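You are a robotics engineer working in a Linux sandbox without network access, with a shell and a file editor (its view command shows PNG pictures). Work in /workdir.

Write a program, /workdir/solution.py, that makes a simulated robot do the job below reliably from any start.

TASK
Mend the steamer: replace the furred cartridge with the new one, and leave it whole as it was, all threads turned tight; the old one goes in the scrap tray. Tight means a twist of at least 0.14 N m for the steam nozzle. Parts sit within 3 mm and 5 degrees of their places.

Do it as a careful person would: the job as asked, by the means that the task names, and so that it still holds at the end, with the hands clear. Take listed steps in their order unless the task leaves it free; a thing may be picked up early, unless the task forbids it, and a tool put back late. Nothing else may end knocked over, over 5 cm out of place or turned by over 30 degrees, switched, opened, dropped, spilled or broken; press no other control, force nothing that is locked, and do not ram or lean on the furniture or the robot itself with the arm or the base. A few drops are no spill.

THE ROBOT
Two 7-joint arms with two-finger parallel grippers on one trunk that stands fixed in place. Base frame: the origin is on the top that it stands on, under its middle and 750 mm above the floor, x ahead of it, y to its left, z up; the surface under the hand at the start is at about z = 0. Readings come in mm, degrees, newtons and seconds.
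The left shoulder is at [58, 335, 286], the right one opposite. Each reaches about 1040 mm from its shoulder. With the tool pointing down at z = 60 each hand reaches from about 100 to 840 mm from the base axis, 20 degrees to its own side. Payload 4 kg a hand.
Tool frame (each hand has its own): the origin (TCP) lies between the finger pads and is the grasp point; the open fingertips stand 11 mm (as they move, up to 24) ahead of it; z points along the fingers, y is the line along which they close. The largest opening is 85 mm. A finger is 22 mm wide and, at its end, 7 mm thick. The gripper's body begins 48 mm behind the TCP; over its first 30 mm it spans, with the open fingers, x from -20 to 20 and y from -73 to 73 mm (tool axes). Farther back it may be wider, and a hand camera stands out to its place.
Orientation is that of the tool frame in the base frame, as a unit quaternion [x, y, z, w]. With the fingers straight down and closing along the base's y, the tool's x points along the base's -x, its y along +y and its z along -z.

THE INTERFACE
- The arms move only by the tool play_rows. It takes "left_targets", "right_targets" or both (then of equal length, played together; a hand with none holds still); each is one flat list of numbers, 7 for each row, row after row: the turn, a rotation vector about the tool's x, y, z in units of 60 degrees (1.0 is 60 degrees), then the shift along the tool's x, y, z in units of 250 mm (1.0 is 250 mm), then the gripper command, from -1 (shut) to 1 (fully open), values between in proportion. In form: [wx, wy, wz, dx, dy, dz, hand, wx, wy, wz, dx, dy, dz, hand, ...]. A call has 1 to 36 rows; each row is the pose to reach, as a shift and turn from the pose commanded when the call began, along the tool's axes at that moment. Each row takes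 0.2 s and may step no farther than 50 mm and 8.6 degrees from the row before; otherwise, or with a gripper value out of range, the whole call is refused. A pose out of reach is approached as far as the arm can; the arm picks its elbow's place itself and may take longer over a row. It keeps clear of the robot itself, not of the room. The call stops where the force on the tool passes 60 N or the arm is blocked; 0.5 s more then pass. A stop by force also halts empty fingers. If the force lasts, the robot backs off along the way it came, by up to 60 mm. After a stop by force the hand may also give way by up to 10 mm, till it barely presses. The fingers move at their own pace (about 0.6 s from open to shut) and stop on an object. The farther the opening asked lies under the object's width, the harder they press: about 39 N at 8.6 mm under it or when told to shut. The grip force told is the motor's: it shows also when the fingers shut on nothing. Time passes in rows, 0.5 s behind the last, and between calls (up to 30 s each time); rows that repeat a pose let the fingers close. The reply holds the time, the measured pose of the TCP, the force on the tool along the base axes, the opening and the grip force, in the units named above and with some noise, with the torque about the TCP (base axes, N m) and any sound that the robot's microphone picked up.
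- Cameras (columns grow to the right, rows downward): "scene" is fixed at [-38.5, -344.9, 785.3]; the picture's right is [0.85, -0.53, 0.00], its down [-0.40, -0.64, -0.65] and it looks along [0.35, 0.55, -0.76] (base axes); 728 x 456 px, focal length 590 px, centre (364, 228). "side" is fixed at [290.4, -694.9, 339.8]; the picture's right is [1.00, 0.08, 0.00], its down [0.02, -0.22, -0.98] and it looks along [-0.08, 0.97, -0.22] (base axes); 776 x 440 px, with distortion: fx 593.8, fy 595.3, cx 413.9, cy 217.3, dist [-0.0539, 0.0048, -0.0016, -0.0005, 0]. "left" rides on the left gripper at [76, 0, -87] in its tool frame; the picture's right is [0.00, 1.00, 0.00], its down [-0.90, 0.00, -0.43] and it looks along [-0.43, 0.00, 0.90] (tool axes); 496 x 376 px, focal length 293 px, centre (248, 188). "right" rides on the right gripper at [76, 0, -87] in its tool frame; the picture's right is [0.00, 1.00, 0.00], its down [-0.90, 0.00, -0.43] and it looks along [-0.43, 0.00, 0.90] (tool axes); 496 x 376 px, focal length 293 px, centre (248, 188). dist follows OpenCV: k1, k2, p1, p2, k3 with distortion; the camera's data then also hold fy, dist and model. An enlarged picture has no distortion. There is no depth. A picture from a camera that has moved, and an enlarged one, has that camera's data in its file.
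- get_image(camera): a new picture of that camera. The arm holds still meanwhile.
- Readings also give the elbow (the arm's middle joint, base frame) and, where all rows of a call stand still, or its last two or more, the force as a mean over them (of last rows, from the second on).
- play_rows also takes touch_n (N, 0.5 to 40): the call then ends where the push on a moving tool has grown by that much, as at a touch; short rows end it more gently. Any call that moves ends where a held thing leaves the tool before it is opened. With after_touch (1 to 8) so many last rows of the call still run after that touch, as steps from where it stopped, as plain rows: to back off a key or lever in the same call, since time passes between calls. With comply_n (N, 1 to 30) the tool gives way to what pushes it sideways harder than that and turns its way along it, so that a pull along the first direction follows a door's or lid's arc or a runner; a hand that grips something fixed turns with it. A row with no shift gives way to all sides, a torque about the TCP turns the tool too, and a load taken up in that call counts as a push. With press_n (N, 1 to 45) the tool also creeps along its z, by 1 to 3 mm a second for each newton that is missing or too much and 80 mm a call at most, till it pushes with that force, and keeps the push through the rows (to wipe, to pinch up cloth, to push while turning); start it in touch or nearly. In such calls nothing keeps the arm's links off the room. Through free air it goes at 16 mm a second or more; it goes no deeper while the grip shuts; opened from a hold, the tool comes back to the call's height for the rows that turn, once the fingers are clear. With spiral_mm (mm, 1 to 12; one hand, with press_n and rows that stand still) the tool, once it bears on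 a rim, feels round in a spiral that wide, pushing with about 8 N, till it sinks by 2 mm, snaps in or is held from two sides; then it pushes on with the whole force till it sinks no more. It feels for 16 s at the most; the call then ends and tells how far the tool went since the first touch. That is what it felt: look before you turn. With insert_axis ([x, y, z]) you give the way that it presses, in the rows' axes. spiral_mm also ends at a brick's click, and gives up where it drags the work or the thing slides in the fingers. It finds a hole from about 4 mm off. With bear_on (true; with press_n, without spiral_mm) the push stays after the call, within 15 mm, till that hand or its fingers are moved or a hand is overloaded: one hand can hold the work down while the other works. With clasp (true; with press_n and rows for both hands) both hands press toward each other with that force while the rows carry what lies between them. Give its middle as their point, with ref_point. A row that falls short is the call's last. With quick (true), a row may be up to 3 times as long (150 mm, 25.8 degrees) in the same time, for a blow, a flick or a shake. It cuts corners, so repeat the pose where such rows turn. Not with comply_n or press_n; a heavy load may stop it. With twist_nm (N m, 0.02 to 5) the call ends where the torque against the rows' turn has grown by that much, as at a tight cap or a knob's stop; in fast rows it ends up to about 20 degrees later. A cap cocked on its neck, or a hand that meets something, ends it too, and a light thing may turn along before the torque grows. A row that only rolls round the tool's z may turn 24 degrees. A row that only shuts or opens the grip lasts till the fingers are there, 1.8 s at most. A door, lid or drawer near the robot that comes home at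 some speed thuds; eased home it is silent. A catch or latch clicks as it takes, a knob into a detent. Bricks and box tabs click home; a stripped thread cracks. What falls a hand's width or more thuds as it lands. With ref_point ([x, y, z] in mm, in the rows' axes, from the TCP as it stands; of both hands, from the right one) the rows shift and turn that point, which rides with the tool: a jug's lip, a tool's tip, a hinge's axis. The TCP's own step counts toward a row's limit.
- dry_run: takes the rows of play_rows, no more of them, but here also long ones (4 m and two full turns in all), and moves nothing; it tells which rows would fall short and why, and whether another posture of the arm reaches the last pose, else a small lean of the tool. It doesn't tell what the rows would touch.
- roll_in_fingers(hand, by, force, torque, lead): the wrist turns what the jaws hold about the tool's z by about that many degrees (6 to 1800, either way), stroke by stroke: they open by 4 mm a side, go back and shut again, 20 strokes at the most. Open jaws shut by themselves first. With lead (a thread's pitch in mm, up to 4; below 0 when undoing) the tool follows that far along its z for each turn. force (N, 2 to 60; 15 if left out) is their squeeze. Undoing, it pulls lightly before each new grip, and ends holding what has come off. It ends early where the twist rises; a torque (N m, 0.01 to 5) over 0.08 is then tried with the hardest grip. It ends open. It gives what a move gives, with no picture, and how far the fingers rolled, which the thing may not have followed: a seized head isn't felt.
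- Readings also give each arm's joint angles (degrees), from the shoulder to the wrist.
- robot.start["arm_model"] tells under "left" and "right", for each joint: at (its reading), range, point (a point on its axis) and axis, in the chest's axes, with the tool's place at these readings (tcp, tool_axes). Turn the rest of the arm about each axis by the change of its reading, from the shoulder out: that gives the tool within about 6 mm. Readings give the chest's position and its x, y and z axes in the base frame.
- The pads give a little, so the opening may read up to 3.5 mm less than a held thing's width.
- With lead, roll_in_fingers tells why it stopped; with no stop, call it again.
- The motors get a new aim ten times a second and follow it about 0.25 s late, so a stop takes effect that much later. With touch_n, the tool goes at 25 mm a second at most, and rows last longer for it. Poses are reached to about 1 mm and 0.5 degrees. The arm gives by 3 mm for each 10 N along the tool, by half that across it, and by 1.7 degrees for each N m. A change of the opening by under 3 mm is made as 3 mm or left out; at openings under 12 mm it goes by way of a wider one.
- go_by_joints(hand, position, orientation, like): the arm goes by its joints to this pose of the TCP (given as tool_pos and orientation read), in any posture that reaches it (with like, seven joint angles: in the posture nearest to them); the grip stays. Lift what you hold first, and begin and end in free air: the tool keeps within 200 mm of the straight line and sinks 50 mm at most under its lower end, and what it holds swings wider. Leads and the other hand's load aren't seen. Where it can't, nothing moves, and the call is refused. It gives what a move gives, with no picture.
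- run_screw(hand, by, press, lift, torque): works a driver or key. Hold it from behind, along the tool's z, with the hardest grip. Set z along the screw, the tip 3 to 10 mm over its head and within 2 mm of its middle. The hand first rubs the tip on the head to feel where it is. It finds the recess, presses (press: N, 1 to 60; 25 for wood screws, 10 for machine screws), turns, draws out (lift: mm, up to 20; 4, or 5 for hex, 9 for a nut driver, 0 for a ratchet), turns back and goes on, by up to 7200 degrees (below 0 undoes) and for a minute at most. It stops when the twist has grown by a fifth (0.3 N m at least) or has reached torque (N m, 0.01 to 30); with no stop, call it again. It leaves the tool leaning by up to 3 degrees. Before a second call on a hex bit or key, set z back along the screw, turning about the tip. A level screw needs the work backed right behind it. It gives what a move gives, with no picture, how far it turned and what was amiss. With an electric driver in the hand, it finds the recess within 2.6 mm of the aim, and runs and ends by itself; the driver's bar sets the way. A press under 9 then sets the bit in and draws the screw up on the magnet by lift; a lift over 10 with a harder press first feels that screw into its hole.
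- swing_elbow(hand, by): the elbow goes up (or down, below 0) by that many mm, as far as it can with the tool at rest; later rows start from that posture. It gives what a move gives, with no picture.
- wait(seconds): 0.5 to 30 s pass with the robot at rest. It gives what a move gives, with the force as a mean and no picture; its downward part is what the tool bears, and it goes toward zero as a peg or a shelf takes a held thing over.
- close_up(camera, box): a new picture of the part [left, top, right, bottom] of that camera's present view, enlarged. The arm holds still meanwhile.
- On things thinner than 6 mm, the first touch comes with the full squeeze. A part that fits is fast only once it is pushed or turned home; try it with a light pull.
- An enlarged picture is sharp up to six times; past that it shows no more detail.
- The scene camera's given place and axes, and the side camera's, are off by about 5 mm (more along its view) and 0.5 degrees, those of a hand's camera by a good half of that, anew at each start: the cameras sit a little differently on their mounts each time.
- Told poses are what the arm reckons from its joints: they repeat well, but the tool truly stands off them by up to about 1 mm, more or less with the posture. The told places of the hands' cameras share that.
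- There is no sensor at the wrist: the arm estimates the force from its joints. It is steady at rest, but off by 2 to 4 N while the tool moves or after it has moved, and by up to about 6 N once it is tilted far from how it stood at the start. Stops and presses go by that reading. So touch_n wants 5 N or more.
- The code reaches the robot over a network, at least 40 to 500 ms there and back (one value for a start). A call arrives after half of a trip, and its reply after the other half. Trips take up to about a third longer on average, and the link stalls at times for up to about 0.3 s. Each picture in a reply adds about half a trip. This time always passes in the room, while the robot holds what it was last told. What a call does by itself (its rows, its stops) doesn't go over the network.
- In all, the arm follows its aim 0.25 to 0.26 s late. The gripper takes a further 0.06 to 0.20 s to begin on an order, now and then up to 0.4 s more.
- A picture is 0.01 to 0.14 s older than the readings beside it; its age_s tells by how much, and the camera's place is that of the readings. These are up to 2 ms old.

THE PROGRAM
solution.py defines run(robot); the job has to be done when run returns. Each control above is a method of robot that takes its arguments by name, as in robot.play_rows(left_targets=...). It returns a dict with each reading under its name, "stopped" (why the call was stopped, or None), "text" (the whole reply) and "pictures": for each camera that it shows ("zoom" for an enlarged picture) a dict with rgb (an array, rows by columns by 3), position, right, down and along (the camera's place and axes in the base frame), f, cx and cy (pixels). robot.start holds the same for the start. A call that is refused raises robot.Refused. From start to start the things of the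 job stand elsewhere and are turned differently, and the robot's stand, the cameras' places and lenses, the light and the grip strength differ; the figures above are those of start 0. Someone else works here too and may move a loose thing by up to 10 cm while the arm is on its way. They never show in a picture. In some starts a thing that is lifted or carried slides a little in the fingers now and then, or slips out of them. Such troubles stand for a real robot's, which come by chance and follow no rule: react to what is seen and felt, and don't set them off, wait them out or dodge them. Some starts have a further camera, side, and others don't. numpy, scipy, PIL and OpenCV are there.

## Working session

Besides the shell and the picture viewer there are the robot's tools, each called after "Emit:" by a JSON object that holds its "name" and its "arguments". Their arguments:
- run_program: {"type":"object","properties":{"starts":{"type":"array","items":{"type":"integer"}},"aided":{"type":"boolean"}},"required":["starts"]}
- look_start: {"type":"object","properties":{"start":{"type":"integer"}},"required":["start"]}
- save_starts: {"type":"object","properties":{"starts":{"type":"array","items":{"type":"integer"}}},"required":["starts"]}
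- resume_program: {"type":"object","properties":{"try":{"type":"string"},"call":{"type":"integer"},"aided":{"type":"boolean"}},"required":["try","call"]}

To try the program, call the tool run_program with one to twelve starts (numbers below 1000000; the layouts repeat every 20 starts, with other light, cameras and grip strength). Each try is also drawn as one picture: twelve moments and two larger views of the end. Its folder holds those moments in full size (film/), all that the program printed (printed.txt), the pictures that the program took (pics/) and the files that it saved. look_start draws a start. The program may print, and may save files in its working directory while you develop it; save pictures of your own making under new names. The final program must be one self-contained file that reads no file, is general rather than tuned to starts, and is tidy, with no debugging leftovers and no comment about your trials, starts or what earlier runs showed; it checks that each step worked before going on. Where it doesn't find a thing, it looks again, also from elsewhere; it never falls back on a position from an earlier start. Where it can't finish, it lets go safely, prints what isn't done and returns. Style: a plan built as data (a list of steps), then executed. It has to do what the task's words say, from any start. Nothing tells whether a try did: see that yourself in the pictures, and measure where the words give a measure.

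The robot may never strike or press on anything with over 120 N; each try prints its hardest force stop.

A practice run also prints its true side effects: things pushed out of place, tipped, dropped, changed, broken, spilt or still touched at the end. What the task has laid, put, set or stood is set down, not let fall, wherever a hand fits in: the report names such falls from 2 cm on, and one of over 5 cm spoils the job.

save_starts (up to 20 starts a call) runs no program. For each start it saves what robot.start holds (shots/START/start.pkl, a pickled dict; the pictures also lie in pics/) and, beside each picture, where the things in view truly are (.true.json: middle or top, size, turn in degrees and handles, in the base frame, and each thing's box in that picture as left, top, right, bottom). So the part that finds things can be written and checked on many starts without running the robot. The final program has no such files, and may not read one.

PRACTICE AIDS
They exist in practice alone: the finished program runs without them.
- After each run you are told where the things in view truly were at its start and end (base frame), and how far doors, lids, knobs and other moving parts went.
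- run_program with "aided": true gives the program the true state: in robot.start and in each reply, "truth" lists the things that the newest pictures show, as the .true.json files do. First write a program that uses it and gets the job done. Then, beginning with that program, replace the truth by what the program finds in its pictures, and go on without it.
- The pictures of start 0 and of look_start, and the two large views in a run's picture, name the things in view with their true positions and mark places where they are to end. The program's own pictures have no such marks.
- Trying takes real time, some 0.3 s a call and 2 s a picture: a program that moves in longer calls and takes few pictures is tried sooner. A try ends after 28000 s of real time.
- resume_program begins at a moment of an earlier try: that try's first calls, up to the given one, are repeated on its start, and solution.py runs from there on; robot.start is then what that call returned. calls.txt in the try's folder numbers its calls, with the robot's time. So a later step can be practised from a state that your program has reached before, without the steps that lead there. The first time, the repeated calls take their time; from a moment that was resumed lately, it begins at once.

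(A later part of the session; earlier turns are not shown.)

```bash
cd /workdir/dev; cat p4_arm.py
```

```text
# ---------------------------------------------------------------- the arms

FULL_OPENING = 85.0
TOUCH = 10.0
HAND_BODY = np.array([[[-20, -73, -100], [20, 73, -48]],      # links
                      [[-46, -46, -320], [46, 46, -95]],      # wrist
                      [[40, -25, -120], [107, 25, -76]],      # camera
                      [[-62, -20, -120], [-38, 20, -78]],     # box opposite the camera
                      [[40, -30, -200], [85, 30, -160]]], float)


class Trouble(Exception):
    """Something is not as it should be; the step begins afresh."""


def fingertips(opening):
    """How far the fingertips stand ahead of the grasp point."""
    return np.interp(opening, [0, 34, 54, FULL_OPENING], [24, 22.7, 19.6, 11])


def finger_boxes(opening):
    """The fingers as boxes in the tool frame, each a lowest and a highest corner."""
    half, tip = opening / 2, fingertips(opening)
    finger = np.array([[[-11, half, tip - 16], [11, half + 8, tip]],
                       [[-12, half, tip - 46], [12, half + 14, tip - 16]],
                       [[-20, half, tip - 75], [20, half + 33, tip - 46]]])
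    return np.concatenate([finger, np.sort(finger * [1, -1, 1], axis=1)])


def clearance(position, axes, opening, points):
    """How near a hand in this pose comes to the points or the table."""
    boxes = np.concatenate([finger_boxes(opening), HAND_BODY])
    local = (points[np.linalg.norm(points - position, axis=1) < 330] - position) @ axes
    gaps = np.maximum(np.maximum(boxes[:, :1] - local, local - boxes[:, 1:]), 0)
    lowest = position[2] + (boxes * axes[2]).min(1).sum(1).min()
    return min(np.linalg.norm(gaps, axis=-1).min(initial=100.0), 2 * (lowest - 4))


class Link:
    """The robot, its latest readings and the sounds that it has heard."""

    def __init__(self, robot):
        self.robot, self.reading, self.sounds = robot, robot.start, []

    def call(self, control, **arguments):
        try:
            reply = getattr(self.robot, control)(**arguments)
        except self.robot.Refused as refusal:
            raise Trouble(f"{control} was refused: {refusal}") from refusal
        if "left_tool_pos" in reply:
            self.reading = reply
        self.sounds += re.findall(r"heard: (.*)", reply["text"])
        return reply


class Arm:
    """One arm: the pose it was last told, its camera and what it holds."""

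    def __init__(self, link, name):
        self.link, self.name, self.side = link, name, 1 if name == "left" else -1
        joints = np.array(link.robot.start["arm_model"][name]["point"])
        self.shoulder = joints[1] + link.reading["chest position"]
        self.position, self.axes = self.measured()
        self.readings = 1   # how many readings the told pose is reckoned from
        self.opening = FULL_OPENING
        self.held, self.hold = None, None
        self.mount, self.calibrated = np.zeros(6), False
        self.plain = View(link.robot.start["pictures"][name], self.mount)
        self.camera_at = self.axes.T @ (self.plain.position - self.position)
        self.camera_axes = self.axes.T @ self.plain.axes

    def read(self, name):
        return np.array(self.link.reading[f"{self.name}_{name}"], float)

    def measured(self):
        return self.read("tool_pos"), Rotation.from_quat(self.read("orientation")).as_matrix()

    def easy_yaw(self, position):
        """The yaw at which the last joint is in the middle of its range."""
        return bearing_of(position - self.shoulder) + 180

    def hang(self, axes):
        """How far the fingers, or what they hold, reach below the grasp point."""
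        points = [corners(box) for box in (*finger_boxes(0), *finger_boxes(85), *HAND_BODY)]
        if self.held:
            points.append(self.hold.place(self.held.surface))
        return -(np.vstack(points) @ axes[2]).min()

    def path(self, start, position, axes, step, turn_step):
        """Poses from a start to a pose, turning the way that the last joint has room for."""
        (yaw, lean), (end_yaw, end_lean) = yaw_and_lean(start[1]), yaw_and_lean(axes)
        change = wrapped(end_yaw - yaw)
        roll = change - self.side * self.read("joint angles")[6] - wrapped(
            self.easy_yaw(position) - self.easy_yaw(self.position))
        if abs(roll) > 180 and abs(change) > 0.1:
            change -= 360 * np.sign(roll)
        count = int(1 + max(np.linalg.norm(position - start[0]) / step,
                            (abs(change) + np.linalg.norm(end_lean - lean)) / turn_step) - 1e-6)
        return [(start[0] + share * (position - start[0]),
                 tool_axes(yaw + share * change, lean + share * (end_lean - lean)))
                for share in np.linspace(0, 1, max(count, 1) + 1)[1:]]

    def rows(self, poses):
        rows, last = [], np.zeros(3)
        for position, axes in poses:
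            vector = turn_between(self.axes, axes)
            if vector @ last < 0 and np.linalg.norm(last) > 90:
                vector -= 360 * unit(vector)
            shift = self.axes.T @ (position - self.position)
            rows += [*vector / 60, *shift / 250, 2 * self.opening / FULL_OPENING - 1]
            last = vector
        return {f"{self.name}_targets": [float(value) for value in rows]}

    def reaches(self, position, axes, back=60):
        """Whether the arm can come to a pose along the tool's own axis."""
        poses = self.path((self.position, self.axes), position - back * axes[:, 2], axes, 80, 30)
        return "fall short" not in self.link.call(
            "dry_run", **self.rows(poses + [(position, axes)]))["text"]

    def play(self, poses, **options):
        """Plays the poses as rows. Returns False if a touch or a twist ended them early."""
        size = 36 if np.linalg.norm(turn_between(self.axes, poses[0][1])) < 4.5 else 21
        for first in range(0, len(poses), size):
            chunk = poses[first:first + size]
            reply = self.link.call("play_rows", **self.rows(chunk), **options)
            self.position, self.axes = chunk[-1]
            short = "out of reach" in reply["text"]
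            if reply["stopped"] or short or "press_n" in options:
                self.reckon(anew=True)
            elif (len(chunk) > 2 and (self.opening or self.held)
                  and np.linalg.norm(self.read("contact_force")) < 8):
                self.reckon(anew=np.linalg.norm(self.measured()[0] - self.position) > 3)
            if self.held and self.read("grip_width") < self.held.width - 8:
                part, self.held = self.held, None
                raise Trouble(f"the {part.name} has slipped out of the fingers")
            if reply["stopped"] and not options:
                raise Trouble(f"the {self.name} arm was stopped: {reply['stopped']}")
            if reply["stopped"] or short:
                return False
        return True

    def reckon(self, anew):
        """Keeps the told pose a running mean of the readings, which wander round it."""
        position, axes = self.measured()
        self.readings = 1 if anew else min(self.readings + 1, 6)
        self.position = self.position + (position - self.position) / self.readings
        self.axes = self.axes @ turn(turn_between(self.axes, axes) / self.readings)

    def move(self, position, axes=None, step=30.0, **options):
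        axes = self.axes if axes is None else axes
        poses = self.path((self.position, self.axes), position, axes, step, 8.0)
        return self.play(poses, **options)

    def feel(self, position, step=5.0):
        """Goes straight to a place unless it meets something. Returns whether it got there.

        The force reading drifts, so a touch counts only if it comes again at once.
        """
        while not self.move(position, step=step, touch_n=TOUCH):
            touched = self.position
            probe = touched + unit(position - touched) * min(7, np.linalg.norm(position - touched))
            if not self.move(probe, step=1.0, touch_n=TOUCH):
                return False
        return True

    def bear(self, force, rows, **options):
        """Pushes along the tool's axis with a force, for the time of so many rows."""
        self.play([(self.position, self.axes)] * rows, press_n=force, **options)

    def roll(self, angle, shift, step=22.0, **options):
        """Turns the tool about its own axis, anticlockwise as seen from behind it."""
        shares = np.linspace(0, 1, int(np.ceil(abs(angle) / step)) + 1)[1:]
        return self.play([(self.position + share * shift, self.axes @ turn(-share * angle * UP))
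                          for share in shares], **options)

    def twist(self, count=5):
        """The torque against a clockwise turn, as a mean of readings at rest."""
        readings = []
        for _ in range(count):
            self.play([(self.position, self.axes)])
            readings.append(self.read("wrist_torque")[2])
        return float(np.mean(readings))

    def grip(self, opening):
        self.opening = opening
        self.play([(self.position, self.axes)])

    def shut_on(self, part):
        self.grip(0.0)
        width = self.read("grip_width")
        if abs(width - part.width) > 5:
            raise Trouble(f"the fingers shut to {width:.0f} mm, not on the {part.name}")

    def let_go(self, part):
        self.held = None
        self.grip(part.width + 22)

    def look(self, points=None, margin=15.0):
        """A picture from the hand's camera, enlarged round the points if there are any."""
        if points is None:
            picture = self.link.call("get_image", camera=self.name)["pictures"][self.name]
        else:
            box = self.box_round(points, margin)
            picture = self.link.call("close_up", camera=self.name, box=box)["pictures"]["zoom"]
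        view = View(picture, self.mount)
        position, axes = self.measured()
        for box in finger_boxes(self.read("grip_width")):
            view.block(position + corners(box + [[-1], [1]]) @ axes.T)
        return view

    def box_round(self, points, margin):
        position, axes = self.measured()
        plain = self.plain
        plain.position, plain.axes = position + axes @ self.camera_at, axes @ self.camera_axes
        pixels = np.clip(plain.project(points), 0, plain.size)
        span = np.ptp(pixels, axis=0) + 2 * margin * plain.scale(points.mean(0))
        size = plain.size * np.clip((span / plain.size).max(), 1 / 6, 1)
        corner = np.clip((pixels.min(0) + pixels.max(0) - size) / 2, 0, plain.size - size)
        return [int(value) for value in (*corner, *(corner + size))]

    def held_pose(self):
        return self.hold.moved(*self.measured())

    def measure_hold(self):
        """Sees how the held part sits in the fingers, since it may have slid."""
        part, pose = self.held, self.held_pose()
        view = self.look(pose.place(part.surface))
        freedom = leeway((5, 1, 5), (1, 6, 1), self.axes)
        found = fit(view, part.shapes, pose, freedom)
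        for slide, slant in itertools.product((0, 8, 16), (0, 8, -8, 18, -18)):
            if found[1] < 0.75:
                rotation = turn(slant * self.axes[:, 1])
                start = pose.moved(self.position - rotation @ self.position, rotation)
                start.foot += slide * self.axes[:, 2]
                found = best([found, fit(view, part.shapes, start, freedom)])
        if found[1] > 0.4:
            self.hold = found[0].seen_from(*self.measured())
```

```bash
cd /workdir/dev; sed -n 1,420p p5_job.py
```

```text
# ---------------------------------------------------------------- the job

HOVER = 70.0
STROKE = 176.0
SURE = 0.55
TIGHT = 0.5
REST = np.array([330.0, 620.0, 380.0])
MEETINGS = [np.array([380.0, 110.0, 215.0]), np.array([330.0, 100.0, 260.0])]
LOOKOUTS = [(np.array([x, y, z], float), tool_axes(yaw, turn(yaw * UP) @ [0, pitch, 0]))
            for x, y, z, yaw, pitch in [(335, 20, 415, 0, 22), (300, 165, 350, 0, 20),
                                        (340, -170, 380, -15, 20), (250, 100, 340, -180, 10),
                                        (280, -150, 340, -180, 10)]]


class Job:
    """What is known of the table, and the steps that work on it."""

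    def __init__(self, robot):
        self.link = Link(robot)
        self.arm, self.idle = Arm(self.link, "right"), Arm(self.link, "left")
        self.poses = {}     # of the parts that are in no hand, as last seen
        self.mounted = [BASE, OLD, NOZZLE, DOME]
        self.tray = None
        self.overviews = []
        self.spoilt = []    # places where the hand or a part has met something unforeseen

    # ---- moving among the things

    def obstacles(self, without=None):
        points = [pose.place(part.surface) for part, pose in self.poses.items()
                  if part is not without]
        if self.tray is not None:
            for start, end in zip(self.tray, np.roll(self.tray, 1, axis=0)):
                points += [np.linspace(start, end, 30) - drop * UP for drop in (0, 10, 20)]
        column = circles([(48, z) for z in range(0, 260, 12)], 32)
        points += [at_height(arm.shoulder, 0) + column for arm in (self.arm, self.idle)]
        return np.vstack(points)

    def safe_height(self, *all_axes):
        top = max([110, *(pose.place(part.surface)[:, 2].max() for part, pose in self.poses.items())])
        return top + 14 + max(self.arm.hang(axes) for axes in (*all_axes, tool_axes(0)))

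    def rise(self, *all_axes):
        arm = self.arm
        height = self.safe_height(arm.axes, *all_axes)
        if arm.position[2] < height - 4:
            arm.move(at_height(arm.position, height), step=15)

    def travel(self, position, axes):
        """Goes up, across over everything, and down to a pose."""
        arm = self.arm
        height = self.safe_height(arm.axes, axes)
        if apart(position, arm.position) > 8 or np.linalg.norm(turn_between(arm.axes, axes)) > 8:
            self.rise(axes)
            arm.move(at_height(position, max(height, position[2])), axes, step=25)
        elif position[2] < arm.position[2]:
            arm.move(at_height(position, max(position[2], min(height, arm.position[2]))), axes)
        else:
            arm.move(position, axes)
        if apart(position, arm.position) > 12:
            raise Trouble(f"the {arm.name} arm falls short")
        if arm.position[2] > position[2] + 0.5 and not arm.feel(position):
            self.spoilt.append((position, axes))
            raise Trouble("something is in the way")

    def choose(self, options, opening, without=None):
        """The reachable one of the (cost, position, axes) options that has most room."""
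        arm, points, scored = self.arm, self.obstacles(without), []
        for cost, position, axes in options:
            roll = abs(wrapped(yaw_and_lean(axes)[0] - arm.easy_yaw(position)))
            room = clearance(position, axes, opening, points)
            tried = sum(np.linalg.norm(position - place) < 15 and angle_between(axes[:, 1], way[:, 1]) < 25
                        for place, way in self.spoilt)
            if roll < 150 and room > 1:
                scored.append((cost + 0.1 * max(roll - 100, 0) + 15 * tried - min(room, 14),
                               position, axes))
        scored.sort(key=lambda entry: entry[0])
        for _, position, axes in scored[:3] + scored[3::max(1, len(scored) // 12)]:
            if arm.reaches(position, axes):
                return position, axes
        return None

    def yaws(self, position, roll=0.0):
        """Every yaw, with a cost that grows with its distance from the wanted one."""
        wanted = self.arm.easy_yaw(position) + roll
        return [(abs(off) / 60, wanted + off) for off in range(-165, 181, 15)]

    def rest(self, arm):
        """Takes an arm out to its side, above all things."""
        position = REST * [1, arm.side, 1]
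        if arm.position[2] < 320:
            arm.move(at_height(arm.position, 330))
        arm.move(position, tool_axes(arm.easy_yaw(position)))

    def change_arms(self):
        self.rest(self.arm)
        self.arm, self.idle = self.idle, self.arm
        self.straighten()

    def straighten(self):
        """Brings the resting arm at work into the posture with its elbow up."""
        arm = self.arm
        like = [-arm.side * bearing_of(arm.position - arm.shoulder), 10, 0, 85, 0, 85, 0]
        if np.abs(arm.read("joint angles") - like).max() > 90:
            self.link.call("go_by_joints", hand=arm.name, like=like,
                           position=arm.position.tolist(),
                           orientation=Rotation.from_matrix(arm.axes).as_quat().tolist())

    # ---- seeing

    def look(self, points=None, margin=15.0):
        view = self.arm.look(points, margin)
        if self.arm.held:
            view.block(self.arm.held_pose().place(self.arm.held.surface * 1.03))
        return view

    def note(self, part, pose):
        """Keeps a part's pose; a part of the steamer tells where all of it is."""
        if part not in self.mounted:
            self.poses[part] = pose
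            return
        for other in self.mounted:
            z = self.poses[other].foot[2] if other in self.poses else other.seat_z
            self.poses[other] = Pose(at_height(pose.foot, z))

    def levels(self, part):
        if part in self.mounted:
            return [self.poses[part].foot[2] if part in self.poses else part.seat_z]
        return [0.0, PLATE_Z, part.seat_z]

    def sight(self, part, guess=None):
        """Measures a part near a guess, by a close look. Returns whether it is there."""
        guess = guess or self.poses[part]
        loose = part not in self.mounted
        view = self.look(guess.place(NECK.points if part is BASE else part.surface))
        if part is BASE and len(self.mounted) > 1:
            view.block(guess.place(circles([(18.5, NECK_Z), (18.5, 98)])))
        pose, quality = fit(view, part.shapes, guess, ANY_WAY if loose else ON_LEVEL)
        if quality < 0.8:
            levels = [guess.foot[2]] if not loose else self.levels(part)
            pose, quality = best([(pose, quality), spot(view, part, levels, loose)])
        if quality < SURE or not -15 < pose.at(part.middle)[2] < 190:
            return False
        if part is NEW:
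            pose = stripes_down(view, pose)
        elif part is OLD and pose.axis[2] < 0:
            pose = pose.flipped(part.length)
        if loose and pose.tilt < 7 and part is not DOME:
            pose = fit(view, part.shapes, Pose(pose.at(part.middle) - part.middle * UP),
                       UPRIGHT, reaches=(3, 1.5, 1))[0]
        self.note(part, pose)
        return True

    def search(self, found_in, what):
        """Looks from here and then from each lookout, till found_in likes a view."""
        arm = self.arm
        self.rise()
        if found_in(self.look()):
            return
        for position, axes in LOOKOUTS:
            if arm.side > 0:
                mirror = np.diag([1.0, -1.0, 1.0])
                position, axes = mirror @ position, mirror @ axes @ mirror
            arm.move(position, axes)
            if found_in(self.look()):
                return
        raise Trouble(f"the {what} is nowhere to be seen")

    def part_in(self, view, part):
        """Takes a close look at each place where the view may show the part."""
        tried = []
        for guess in guesses(view, part, self.levels(part), part not in self.mounted):
            pixel = view.project(guess.at(part.middle))
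            if len(tried) < 4 and all(np.linalg.norm(pixel - other) > 15 for other in tried):
                tried.append(pixel)
                if self.sight(part, guess):
                    return True
        return False

    def find(self, part):
        self.search(lambda view: self.part_in(view, part), part.name)

    def tray_in(self, view):
        rim = spot_tray(view)
        self.tray = self.tray if rim is None else rim
        return rim is not None

    def landmark(self):
        """The part by which the steamer is best seen as it now is."""
        return next((part for part in (DOME, NOZZLE) if part in self.mounted), BASE)

    def measure_steamer(self):
        """Measures the steamer from close by, looking past what the hand holds."""
        arm, part = self.arm, self.landmark()
        for _ in range(3):
            before = self.poses[BASE].foot
            axes = tool_axes(arm.easy_yaw(before))
            peek = np.zeros(3)
            if arm.held is DOME:
                axes = tool_axes(yaw_and_lean(arm.axes)[0])
            if arm.held:
                peek = axes @ arm.held.peek
                if arm.held is DOME and peek @ (arm.position - before) > 0:
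                    peek = -peek
            self.travel(at_height(before - peek, max(self.safe_height(axes), 165)), axes)
            if not self.sight(part):
                self.find(part)
            elif apart(before, self.poses[BASE].foot) < 15:
                return
        raise Trouble("the steamer does not stay where it was seen")

    def calibrate(self):
        """Finds how the camera sits on the hand, by views of the steamer from opposite sides."""
        arm, part = self.arm, self.landmark()
        arm.grip(FULL_OPENING)
        self.measure_steamer()
        pose, shapes, sightings = self.poses[part], part.shapes[:1], []
        low = self.poses[self.mounted[-1]].at(self.mounted[-1].length)[2] + 18
        yaw = arm.easy_yaw(pose.foot)
        for roll, aside, up in [(-88, 0, HOVER), (-88, 0, 0), (88, 0, 0), (88, 40, HOVER)]:
            axes = tool_axes(yaw + roll)
            arm.move(at_height(pose.foot - aside * axes[:, 0], low + up), axes)
            view = arm.look(pose.place(shapes[0].points))
            seen, quality = fit(view, shapes, pose, ON_LEVEL, reaches=(9, 5, 2.5, 1.2, 1))
            if quality < SURE:
                raise Trouble(f"the {part.name} is no longer in view")
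            sightings.append((view, seen.at(part.middle)))
        mount, middle, miss = camera_mount(sightings, pose.at(part.middle)[2])
        if miss > 1.0:
            raise Trouble("the views of the steamer do not agree")
        arm.mount, arm.calibrated = mount, True
        self.note(part, Pose(middle))

    # ---- taking hold

    def grasps(self, part, pose, roll):
        """The ways to take a part: by its top if it stands, else across it near its foot."""
        if pose.tilt < 35 or part is DOME:
            slants = (0, 18, -18, 33, -33) if part is DOME and pose.tilt > 12 else (0,)
            for (cost, yaw), slant in itertools.product(self.yaws(pose.foot, roll), slants):
                axes = tool_axes(yaw, swing(UP, pose.axis)) @ turn([0, slant, 0])
                cost += abs(slant) / 8 + angle_between(axes[:, 2], -UP) / 10
                yield cost, pose.at(part.grip_at - 12) - (12 + abs(slant) / 9) * axes[:, 2], axes
            return
        across = unit(-UP + pose.axis[2] * pose.axis + 1e-3 * level(0))
        rounds = range(-30, 31, 15) if pose.tilt < 150 else range(0, 360, 30)
        heights = (10,) if part is NOZZLE else (20, 14)
        for about, lean, sign, height, depth in itertools.product(
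                rounds, (0, 15, 30), (1, -1), heights, (12, 9)):
            straight = turn(about * pose.axis) @ across
            closing = unit(np.cross(straight, pose.axis))
            fingers = turn(lean * closing) @ straight
            axes = np.column_stack([np.cross(sign * closing, fingers), sign * closing, fingers])
            cost = (abs(about) + lean) / 10 + (sign < 0) + (heights[0] - height + 12 - depth) / 3
            yield cost, pose.at(height) - depth * fingers, axes

    def line_up(self, part, roll):
        """Brings the open hand to hover over a part. Returns the grasp, in the part's terms."""
        for _ in range(5):
            if part not in self.poses:
                self.find(part)
            before = self.poses[part]
            grasp = self.choose(self.grasps(part, before, roll), part.width + 22, part)
            if grasp is None:
                self.change_arms()
                grasp = self.choose(self.grasps(part, before, roll), part.width + 22, part)
            if grasp is None:
                if part not in self.mounted:
                    del self.poses[part]
                raise Trouble(f"no hand can get at the {part.name}")
            position, axes = grasp
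            self.arm.opening = part.width + 22
            self.travel(position - HOVER * axes[:, 2], axes)
            if not self.sight(self.seen_by(part)):
                self.find(self.seen_by(part))
                continue
            after = self.poses[part]
            if (np.linalg.norm(after.at(part.middle) - before.at(part.middle)) < 9
                    and angle_between(after.axis, before.axis) < 9):
                rotation = turn(swing(before.axis, after.axis))
                return after.foot + rotation @ (position - before.foot), rotation @ axes
        raise Trouble(f"the {part.name} does not stay where it was seen")

    def seen_by(self, part):
        """A cartridge in the steamer is found by the neck round it."""
        return BASE if part in self.mounted and part in (OLD, NEW) else part

    def grasp(self, part, roll=0.0):
        """Shuts a hand on a part where it is."""
        position, axes = self.line_up(part, roll)
        arm, before = self.arm, self.poses[part]
        arm.move(position - HOVER * axes[:, 2], axes)
        if not arm.feel(position):
            self.spoilt.append((position, axes))
            raise Trouble(f"the fingers met something on their way to the {part.name}")
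        if not self.sight(self.seen_by(part)):
            self.spoilt.append((position, axes))
            raise Trouble(f"the {part.name} is not between the fingers")
        shift = at_height(self.poses[part].at(part.grip_at) - before.at(part.grip_at), 0)
        if np.linalg.norm(shift) > 12:
            raise Trouble(f"the {part.name} has been moved")
        if part in self.mounted:
            arm.move(position + shift, axes)
        arm.shut_on(part)

    def take(self, part):
        """From here on the grasped part rides with the hand."""
        arm = self.arm
        arm.held, arm.hold = part, self.poses.pop(part).seen_from(*arm.measured())
        if part in self.mounted:
            self.mounted.remove(part)

    def pick_up(self, part):
        """Leaves a part in the hand at work, held along its axis and clear of all else."""
        if self.arm.held is not part:
            self.grasp(part)
            self.take(part)
            arm = self.arm
            away = unit(UP - arm.axes[:, 2])
            arm.move(arm.position + 16 * away, step=2)
            arm.move(arm.position + 36 * away, step=4)
            if arm.read("contact_force")[2] < -15:
                arm.feel(arm.position - 52 * away, step=2)
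                raise Trouble(f"the {part.name} is stuck")
            self.rise()
        if angle_between(self.arm.hold.axis, -UP) > 45:
            self.hand_over(part)

    def hand_over(self, part):
        """The other hand takes a part, held across, by its top."""
        giver, taker = self.arm, self.idle
        giver.measure_hold()
        for meeting, bearing in itertools.product(MEETINGS, (90, 120, 60, 145)):
            half = np.radians(angle_between(giver.hold.axis, -UP) / 2)
            across = np.sin(half) * level(taker.side * bearing)
            axes = Rotation.align_vectors([across + np.cos(half) * UP, across - np.cos(half) * UP],
                                          [giver.hold.axis, UP])[0].as_matrix()
            position = meeting * [1, taker.side, 1]
            if giver.reaches(position, axes, back=0) and taker.reaches(
                    *self.end_on(part, giver.hold.moved(position, axes), axes)):
                break
        else:
            raise Trouble("the hands cannot meet")
        self.travel(position, axes)
        position, axes = self.end_on(part, giver.held_pose(), giver.axes)
        taker.opening = part.width + 22
        taker.move(position - HOVER * axes[:, 2], axes)
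        giver.measure_hold()
        position, axes = self.end_on(part, giver.held_pose(), giver.axes)
        taker.move(position - 45 * axes[:, 2], axes)
        if not taker.feel(position):
            raise Trouble("the hands met too soon")
        taker.shut_on(part)
        taker.held, taker.hold = part, giver.held_pose().seen_from(*taker.measured())
        giver.let_go(part)
        self.arm, self.idle = taker, giver
        giver.move(giver.position - 80 * giver.axes[:, 2], step=15)
        self.rest(giver)

    @staticmethod
    def end_on(part, pose, giver_axes):
        """The grasp from the top on a part that the other hand holds near its foot."""
        closing = unit(np.cross(giver_axes[:, 2], pose.axis))
        axes = np.column_stack([np.cross(closing, -pose.axis), closing, -pose.axis])
        return pose.at(max(part.grip_at, part.length - 3)), axes

    # ---- setting down

    def carrying(self, foot, yaw):
        """The tool's pose with the held part upright on its foot."""
        axes = tool_axes(yaw)
        axes = turn(swing(axes @ self.arm.hold.axis, UP)) @ axes
        return foot - axes @ self.arm.hold.foot, axes

    def lower_onto(self, foot, yaw, above):
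        """Lowers the held part toward a place. Returns how far short of it the part stands."""
        arm = self.arm
        position, axes = self.carrying(foot, yaw)
        self.travel(position + above * UP, axes)
        arm.feel(position - 8 * UP, step=2)
        return arm.held_pose().foot[2] - foot[2]

    def release(self):
        """Opens the fingers and lifts them clear."""
        arm, part = self.arm, self.arm.held
        self.poses[part] = arm.held_pose()
        arm.let_go(part)
        arm.move(arm.position - HOVER * arm.axes[:, 2], step=15)

    def stand(self, feet):
        """Stands the held part on that one of the (cost, place) pairs which suits best."""
        arm, part = self.arm, self.arm.held
        arm.measure_hold()
        choice = self.choose([(cost + more, *self.carrying(foot, yaw)) for cost, foot in feet
                              for more, yaw in self.yaws(foot)], part.width + 22)
        if choice is None:
            raise Trouble(f"there is no room to set down the {part.name}")
        foot, yaw = arm.hold.moved(*choice).foot, yaw_and_lean(choice[1])[0]
        position, axes = choice
        self.travel(at_height(position, self.safe_height(axes)), axes)
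        arm.measure_hold()
        if self.lower_onto(foot, yaw, above=20) > 8:
            self.spoilt.append(choice)
            raise Trouble(f"the {part.name} met something above its place")
        self.release()

    def bare_places(self, part):
        """(cost, place) pairs on the bare table, near the steamer and out of the way."""
        places = np.array([(x, y, 0.0) for x in range(170, 480, 10) for y in range(-420, 430, 10)])
        reach = np.linalg.norm((places - self.arm.shoulder)[:, :2], axis=1)
        places = places[(reach > 265) & (reach < 620)]
        known = cKDTree(self.obstacles()[:, :2]).query(places[:, :2])[0]
        for other, pose in self.poses.items():
            keep_off = other.radius + (90 if other in (OLD, NEW) else 0)
            known = np.minimum(known, np.linalg.norm((places - pose.foot)[:, :2], axis=1) - keep_off)
        for place, _ in self.spoilt:
            known = np.minimum(known, np.linalg.norm((places - place)[:, :2], axis=1) + 10)
        for tolerance in (0.03, 0.045, 0.07):
            seen = np.max([bare_table(view, places, tolerance) for view in self.overviews], axis=0)
```

```bash
cd /workdir/dev; sed -n 420,710p p5_job.py; cat devtail.py
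```

```text
            seen = np.max([bare_table(view, places, tolerance) for view in self.overviews], axis=0)
            room = np.minimum(seen + 8, known) - part.radius
            cost = np.linalg.norm(places - self.poses[BASE].foot, axis=1) - 2 * np.minimum(room, 45)
            order = [index for index in np.argsort(cost) if room[index] > 18]
            if order:
                return [((cost[index] - cost.min()) / 20, places[index]) for index in order[:40:8]]
        return []

    # ---- the steps

    def survey(self):
        self.rest(self.idle)
        for position, axes in LOOKOUTS[:3]:
            self.arm.move(position, axes)
            view = self.look()
            self.overviews.append(view)
            for part in (DOME, NEW):
                if part not in self.poses:
                    self.part_in(view, part)
            if self.tray is None:
                self.tray_in(view)
        for part in (DOME, NEW):
            if part not in self.poses:
                self.find(part)
        if self.tray is None:
            self.search(self.tray_in, "scrap tray")

    def set_aside(self, part):
        self.pick_up(part)
        self.stand(self.bare_places(part))
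        if not self.sight(part) or self.poses[part].tilt > 8:
            raise Trouble(f"the {part.name} does not stand where it was put")

    def wind(self, part, angle, **options):
        """Turns the gripped nozzle on its thread. Returns False if a twist ended that."""
        arm, before = self.arm, self.arm.axes
        free = arm.roll(angle, THREAD_LEAD * angle * UP, **options)
        rise = THREAD_LEAD * (angle if free else -turn_between(before, arm.axes)[2])
        self.poses[part] = Pose(self.poses[part].at(rise))
        return free

    def grip_anew(self, part, angle, first_place):
        """Opens after a stroke, rolls back, and shuts over the axis that the hand went round."""
        arm = self.arm
        middle = (first_place + arm.measured()[0]) / 2
        arm.let_go(part)
        arm.roll(angle, at_height(middle - arm.position, 0))
        arm.shut_on(part)

    def unscrew(self, part):
        self.grasp(part, roll=-STROKE / 2)
        arm = self.arm
        for stroke in range(12):
            first_place = arm.measured()[0]
            self.wind(part, STROKE, step=15 if stroke else 8)
            if self.poses[part].foot[2] > NOZZLE_LOOSE_Z:
                self.poses[part] = Pose(at_height(self.poses[part].foot, NOZZLE_LOOSE_Z))
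                hold, start = self.poses[part].seen_from(*arm.measured()), arm.position
                if arm.move(start + 10 * UP, step=1, touch_n=TOUCH):
                    self.take(part)
                    arm.hold = hold
                    return
                arm.move(start)
            self.grip_anew(part, -STROKE, first_place)
        raise Trouble(f"the {part.name} does not come off")

    def scrap(self, part):
        self.pick_up(part)
        arm = self.arm
        for _ in range(3):
            before = self.tray.mean(0)
            axes = tool_axes(arm.easy_yaw(before))
            self.travel(at_height(before - 50 * axes[:, 0], self.safe_height(axes)), axes)
            self.search(self.tray_in, "scrap tray")
            if apart(before, self.tray.mean(0)) < 20:
                break
        middle = at_height(self.tray.mean(0), TRAY_FLOOR_Z)
        self.stand([(0, middle), *((3, middle + 15 * level(way)) for way in range(0, 360, 60))])
        self.check_scrapped(part)

    def check_scrapped(self, part):
        if not self.sight(part):
            self.find(part)
        self.tray_in(self.look())
        middle = self.poses[part].at(part.middle)
        rim = self.tray[:, :2].astype(np.float32)
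        if cv2.pointPolygonTest(rim, middle[:2].tolist(), True) < 10 or middle[2] > 55:
            raise Trouble(f"the {part.name} is not in the tray")

    def ready_arm_for(self, part):
        """A part that lies goes from hand to hand, so the other camera is made ready."""
        if self.arm.held is part or self.idle.calibrated:
            return
        self.line_up(part, 0.0)
        if self.poses[part].tilt >= 35:
            self.change_arms()
            self.calibrate()
            self.change_arms()

    def over_steamer(self, part, z):
        """Brings the part to the steamer. Returns the place for its foot, and the yaw."""
        self.pick_up(part)
        if angle_between(self.arm.hold.axis, -UP) > 12:
            self.set_aside(part)
            self.pick_up(part)
        self.measure_steamer()
        foot, yaw = at_height(self.poses[BASE].foot, z), yaw_and_lean(self.arm.axes)[0]
        self.arm.measure_hold()
        return foot, yaw

    def insert(self, part):
        if part not in self.mounted:
            self.ready_arm_for(part)
            foot, yaw = self.over_steamer(part, part.seat_z)
            arm, depth = self.arm, NECK_Z - part.seat_z
            if self.lower_onto(foot, yaw, above=depth + 10) > depth - 6:
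                arm.bear(30, rows=2, spiral_mm=4)
            if arm.held_pose().foot[2] > NECK_Z - 6:
                raise Trouble(f"the {part.name} does not go into the neck")
            arm.bear(30, rows=15)
            self.release()
            self.mounted.append(part)
            self.poses[part] = Pose(foot)
        for force in (30, 45, None):
            if self.standing_proud(part) < 2:
                return
            if force:
                self.press(part, force)
        raise Trouble(f"the {part.name} does not go home")

    def standing_proud(self, part):
        """How far the cartridge in the neck stands over its seat."""
        self.measure_steamer()
        seat = Pose(at_height(self.poses[BASE].foot, part.seat_z))
        view = self.look(seat.place(part.surface + 20 * UP))
        view.block(seat.place(circles([(part.radius + 2, -3), (24, NECK_Z - part.seat_z)])))
        pose, quality = best(fit(view, part.shapes, Pose(seat.at(up)), leeway((0.2, 0.2, 10)))
                             for up in (0, 10, 20, 30))
        if quality < 0.35:
            self.mounted.remove(part)
            del self.poses[part]
            raise Trouble(f"the {part.name} is not in the neck")
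        self.poses[part] = Pose(seat.at(max(0, pose.foot[2] - part.seat_z)))
        return pose.foot[2] - part.seat_z

    def press(self, part, force):
        """Pushes on the top of a part with the shut fingers."""
        arm = self.arm
        top = self.poses[part].at(part.length + fingertips(0))
        self.travel(top + 30 * UP, tool_axes(yaw_and_lean(arm.axes)[0]))
        arm.grip(0.0)
        arm.feel(top - 3 * UP, step=2)
        arm.bear(force, rows=10)
        arm.move(top + 30 * UP, step=10)
        arm.grip(part.width + 22)

    def put_on(self, part, z, above):
        """Sets a part on the steamer, lets it settle, and sees that it sits in the middle."""
        foot, yaw = self.over_steamer(part, z)
        short = self.lower_onto(foot, yaw, above)
        if short > 7:
            raise Trouble(f"the {part.name} does not go down on the steamer")
        if part is DOME:
            self.arm.bear(25, rows=6)
        self.release()
        view = self.look(Pose(foot).place(part.surface))
        pose, quality = fit(view, part.shapes, Pose(foot), ON_LEVEL)
        if quality < SURE or apart(pose.foot, foot) > 2.5:
            raise Trouble(f"the {part.name} sits askew")
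        self.mounted.append(part)
        self.poses[part] = Pose(foot)

    def screw_on(self, part):
        if part not in self.mounted:
            self.put_on(part, NOZZLE_LOOSE_Z, above=40)
        self.grasp(part, roll=STROKE / 2)
        arm = self.arm
        while True:
            first_place = arm.measured()[0]
            if self.screw_stroke(part):
                break
            if self.poses[part].foot[2] < part.seat_z - 400 * THREAD_LEAD:
                self.poses[part] = Pose(at_height(self.poses[part].foot, NOZZLE_LOOSE_Z))
                self.mounted.remove(part)
                raise Trouble(f"the {part.name} does not take the thread")
            self.grip_anew(part, STROKE, first_place)
        arm.let_go(part)
        arm.move(arm.position + HOVER * UP, step=15)
        seat = Pose(at_height(self.poses[part].foot, part.seat_z))
        pose, quality = fit(self.look(seat.place(part.surface)), part.shapes, seat, UPRIGHT)
        if quality > SURE and pose.foot[2] > part.seat_z + 4:
            self.poses[part] = Pose(at_height(seat.foot, pose.foot[2]))
            self.unscrew(part)
            raise Trouble(f"the {part.name} has jammed above its seat")
        self.poses[part] = seat

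    def screw_stroke(self, part):
        """One stroke clockwise, slow near the seat. Returns whether the nozzle is tight."""
        arm, start = self.arm, self.poses[part].foot[2]
        slack = arm.twist()
        while True:
            z = self.poses[part].foot[2]
            left, fast = STROKE - (start - z) / THREAD_LEAD, (z - part.seat_z) / THREAD_LEAD - 60
            if left < 1:
                return False
            angle, step = (min(left, fast), 8) if fast > 1 else (min(left, 36), 1.5)
            if not self.wind(part, -angle, step=step, twist_nm=0.3):
                twists = []
                while len(twists) < 5:
                    self.wind(part, -1.5, step=0.75)
                    twists.append(arm.twist() - slack)
                    if twists[-1] > TIGHT:
                        return True
                if min(twists[-3:]) > TIGHT / 2:    # the whole steamer turns along
                    return True

    def press_on(self, part):
        if part not in self.mounted:
            self.link.sounds.clear()
            self.put_on(part, part.seat_z, above=15)
        for force in (25, 35, 45, None):
            if any("snap" in sound or "click" in sound for sound in self.link.sounds):
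                return
            if force:
                self.press(part, force)
        raise Trouble(f"the {part.name} does not snap home")

    def withdraw(self):
        self.rest(self.arm)

    # ---- when a step goes wrong

    def recover(self):
        """Draws the hands back from whatever they touch; what is held stays held."""
        for arm in (self.idle, self.arm):
            if not arm.held and arm.opening < 50:
                arm.grip(min(max(arm.read("grip_width") + 22, 56), FULL_OPENING))
            if arm.position[2] < 300:
                arm.move(arm.position - 50 * arm.axes[:, 2], step=10)
        self.rest(self.idle)

    def give_up(self):
        """Sets down what is held and takes the hands away."""
        if self.arm.held:
            self.stand(self.bare_places(self.arm.held))
        self.rest(self.arm)


Step = namedtuple("Step", "name action parts", defaults=[()])

PLAN = [
    Step("look over the table", Job.survey),
    Step("measure the steamer", Job.calibrate),
    Step("set the dome aside", Job.set_aside, [DOME]),
    Step("unscrew the nozzle", Job.unscrew, [NOZZLE]),
    Step("set the nozzle aside", Job.set_aside, [NOZZLE]),
    Step("put the old cartridge in the scrap tray", Job.scrap, [OLD]),
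    Step("push the new cartridge home", Job.insert, [NEW]),
    Step("screw the nozzle on tight", Job.screw_on, [NOZZLE]),
    Step("press the dome on", Job.press_on, [DOME]),
    Step("take the hands away", Job.withdraw),
]
ATTEMPTS = 5


def attempt(name, action, *arguments):
    try:
        action(*arguments)
    except Trouble as trouble:
        print(f"{name}: {trouble}")
        return False
    return True


def run(robot):
    job = Job(robot)
    for number, step in enumerate(PLAN):
        for _ in range(ATTEMPTS):
            if attempt(step.name, step.action, job, *step.parts):
                break
            attempt("draw back", job.recover)
        else:
            attempt("let go", job.give_up)
            print("Not done:", "; ".join(left.name for left in PLAN[number:]))
            return
    print("The steamer is mended.")


# ======== development wrapper
import pickle as _pk, traceback as _tb, sys as _sys
np.set_printoptions(precision=2, suppress=True, linewidth=220)
_truth = {}
def LOG(*a):
    with open("log.txt", "a") as f: f.write(" ".join(map(str, a)) + "\n")
_rec = []
_call = Link.call
def _where():
    names = []
    f = _sys._getframe(2)
    while f and f.f_code.co_name not in ("attempt", "run"):
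        names.append(f.f_code.co_name); f = f.f_back
    return ">".join(n for n in names[::-1] if n not in ("play", "_play", "<lambda>", "act", "move", "look") and not n.startswith("_"))
def _logged(self, control, **kw):
    r = _call(self, control, **kw)
    _rec.append((control, kw, r, _where()))
    for t in r.get("truth") or []:
        if "centre" in t and "size" in t: _truth[t["name"]] = t
    if control == "dry_run": LOG(f"  dry {_where()} {r['text'][:150]}")
    elif control in ("get_image", "close_up"): LOG(f"#{self.robot._n} pic {_where()}")
    elif control != "play_rows": LOG(f"#{self.robot._n} {control} {r['text'][:600]}")
    return r
Link.call = _logged
_play0 = Arm.play
def _play(self, poses, **o):
    try: return _play0(self, poses, **o)
    finally:
        r = self.link.reading; p, R = self.measured(); yaw, lean = yaw_and_lean(R)
        extra = [x[:200] for x in r["text"].split("\n") if not x.startswith(("left_", "right_", "chest", "time_s", "left joints", "right joints"))]
        LOG(f"#{self.link.robot._n} {_rec[-1][3]} {self.name[0]} t={r['time_s']} p={p} e={p - poses[-1][0]} y={yaw:.0f} l={lean[:2]} F={self.read('contact_force')} Tz={self.read('wrist_torque')[2]} w={self.read('grip_width')} q7={self.read('joint angles')[6]:.0f} {o or ''} {extra or ''}")
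Arm.play = _play
_TN = {DOME: "steam dome", NOZZLE: "steam nozzle", OLD: "furred cartridge", NEW: "new cartridge", BASE: "cap steamer"}
def _tr(part):
    t = _truth.get(_TN[part])
    return f"TRUE c={t['centre']} tilt={t['tilt']} yaw={t['yaw']}" if t else ""
_fit0 = fit
_q = []
def fit(*a, **k):
    r = _fit0(*a, **k); _q.append(round(r[1], 2)); return r
_sight0 = Job.sight
def _sight(self, part, guess=None):
    _q.clear(); ok = _sight0(self, part, guess); p = self.poses.get(part)
    LOG("   SIGHT", part.name, ok, len(_q), _q[0], max(_q), *([p.at(part.length / 2), f"tilt={p.tilt:.1f}"] if ok else []), _tr(part)); return ok
Job.sight = _sight
_mh0 = Arm.measure_hold
def _mh(self):
    _q.clear(); b = self.hold; r = _mh0(self); p = self.held_pose()
    LOG("   HOLD", self.held.name, len(_q), max(_q), b.foot, b.axis, "->", self.hold.foot, self.hold.axis, p.at(self.held.length / 2), f"tilt={p.tilt:.1f}", _tr(self.held)); return r
Arm.measure_hold = _mh
_cm0 = camera_mount
def camera_mount(s, h):
    r = _cm0(s, h); LOG("   MOUNT", *r, _q[-4:], _tr(BASE)); return r
_sp0 = Job.standing_proud
def _sp(self, part):
    r = _sp0(self, part); LOG("   PROUD", r, _q[-4:], _tr(part)); return r
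Job.standing_proud = _sp
_att0 = attempt
def attempt(name, action, *a):
    LOG("=====", name)
    def act(*a):
        try: action(*a)
        except Trouble as t: LOG("!!!!! TROUBLE", t); raise
    return _att0(name, act, *a)
_tw0 = Arm.twist
def _tw(self, count=5):
    global _play0
    Arm.play = _play0
    n = len(_rec); r = _tw0(self, count); Arm.play = _play
    LOG("   TWIST", round(r, 2), [x[2][self.name + "_wrist_torque"][2] for x in _rec[n:]]); return r
Arm.twist = _tw
_run0 = run
def run(robot):
    try: _run0(robot)
    except Exception: print(_tb.format_exc()[-700:]); LOG(_tb.format_exc())
    finally: _pk.dump((robot.start, _rec), open("rec.pkl", "wb"))
```

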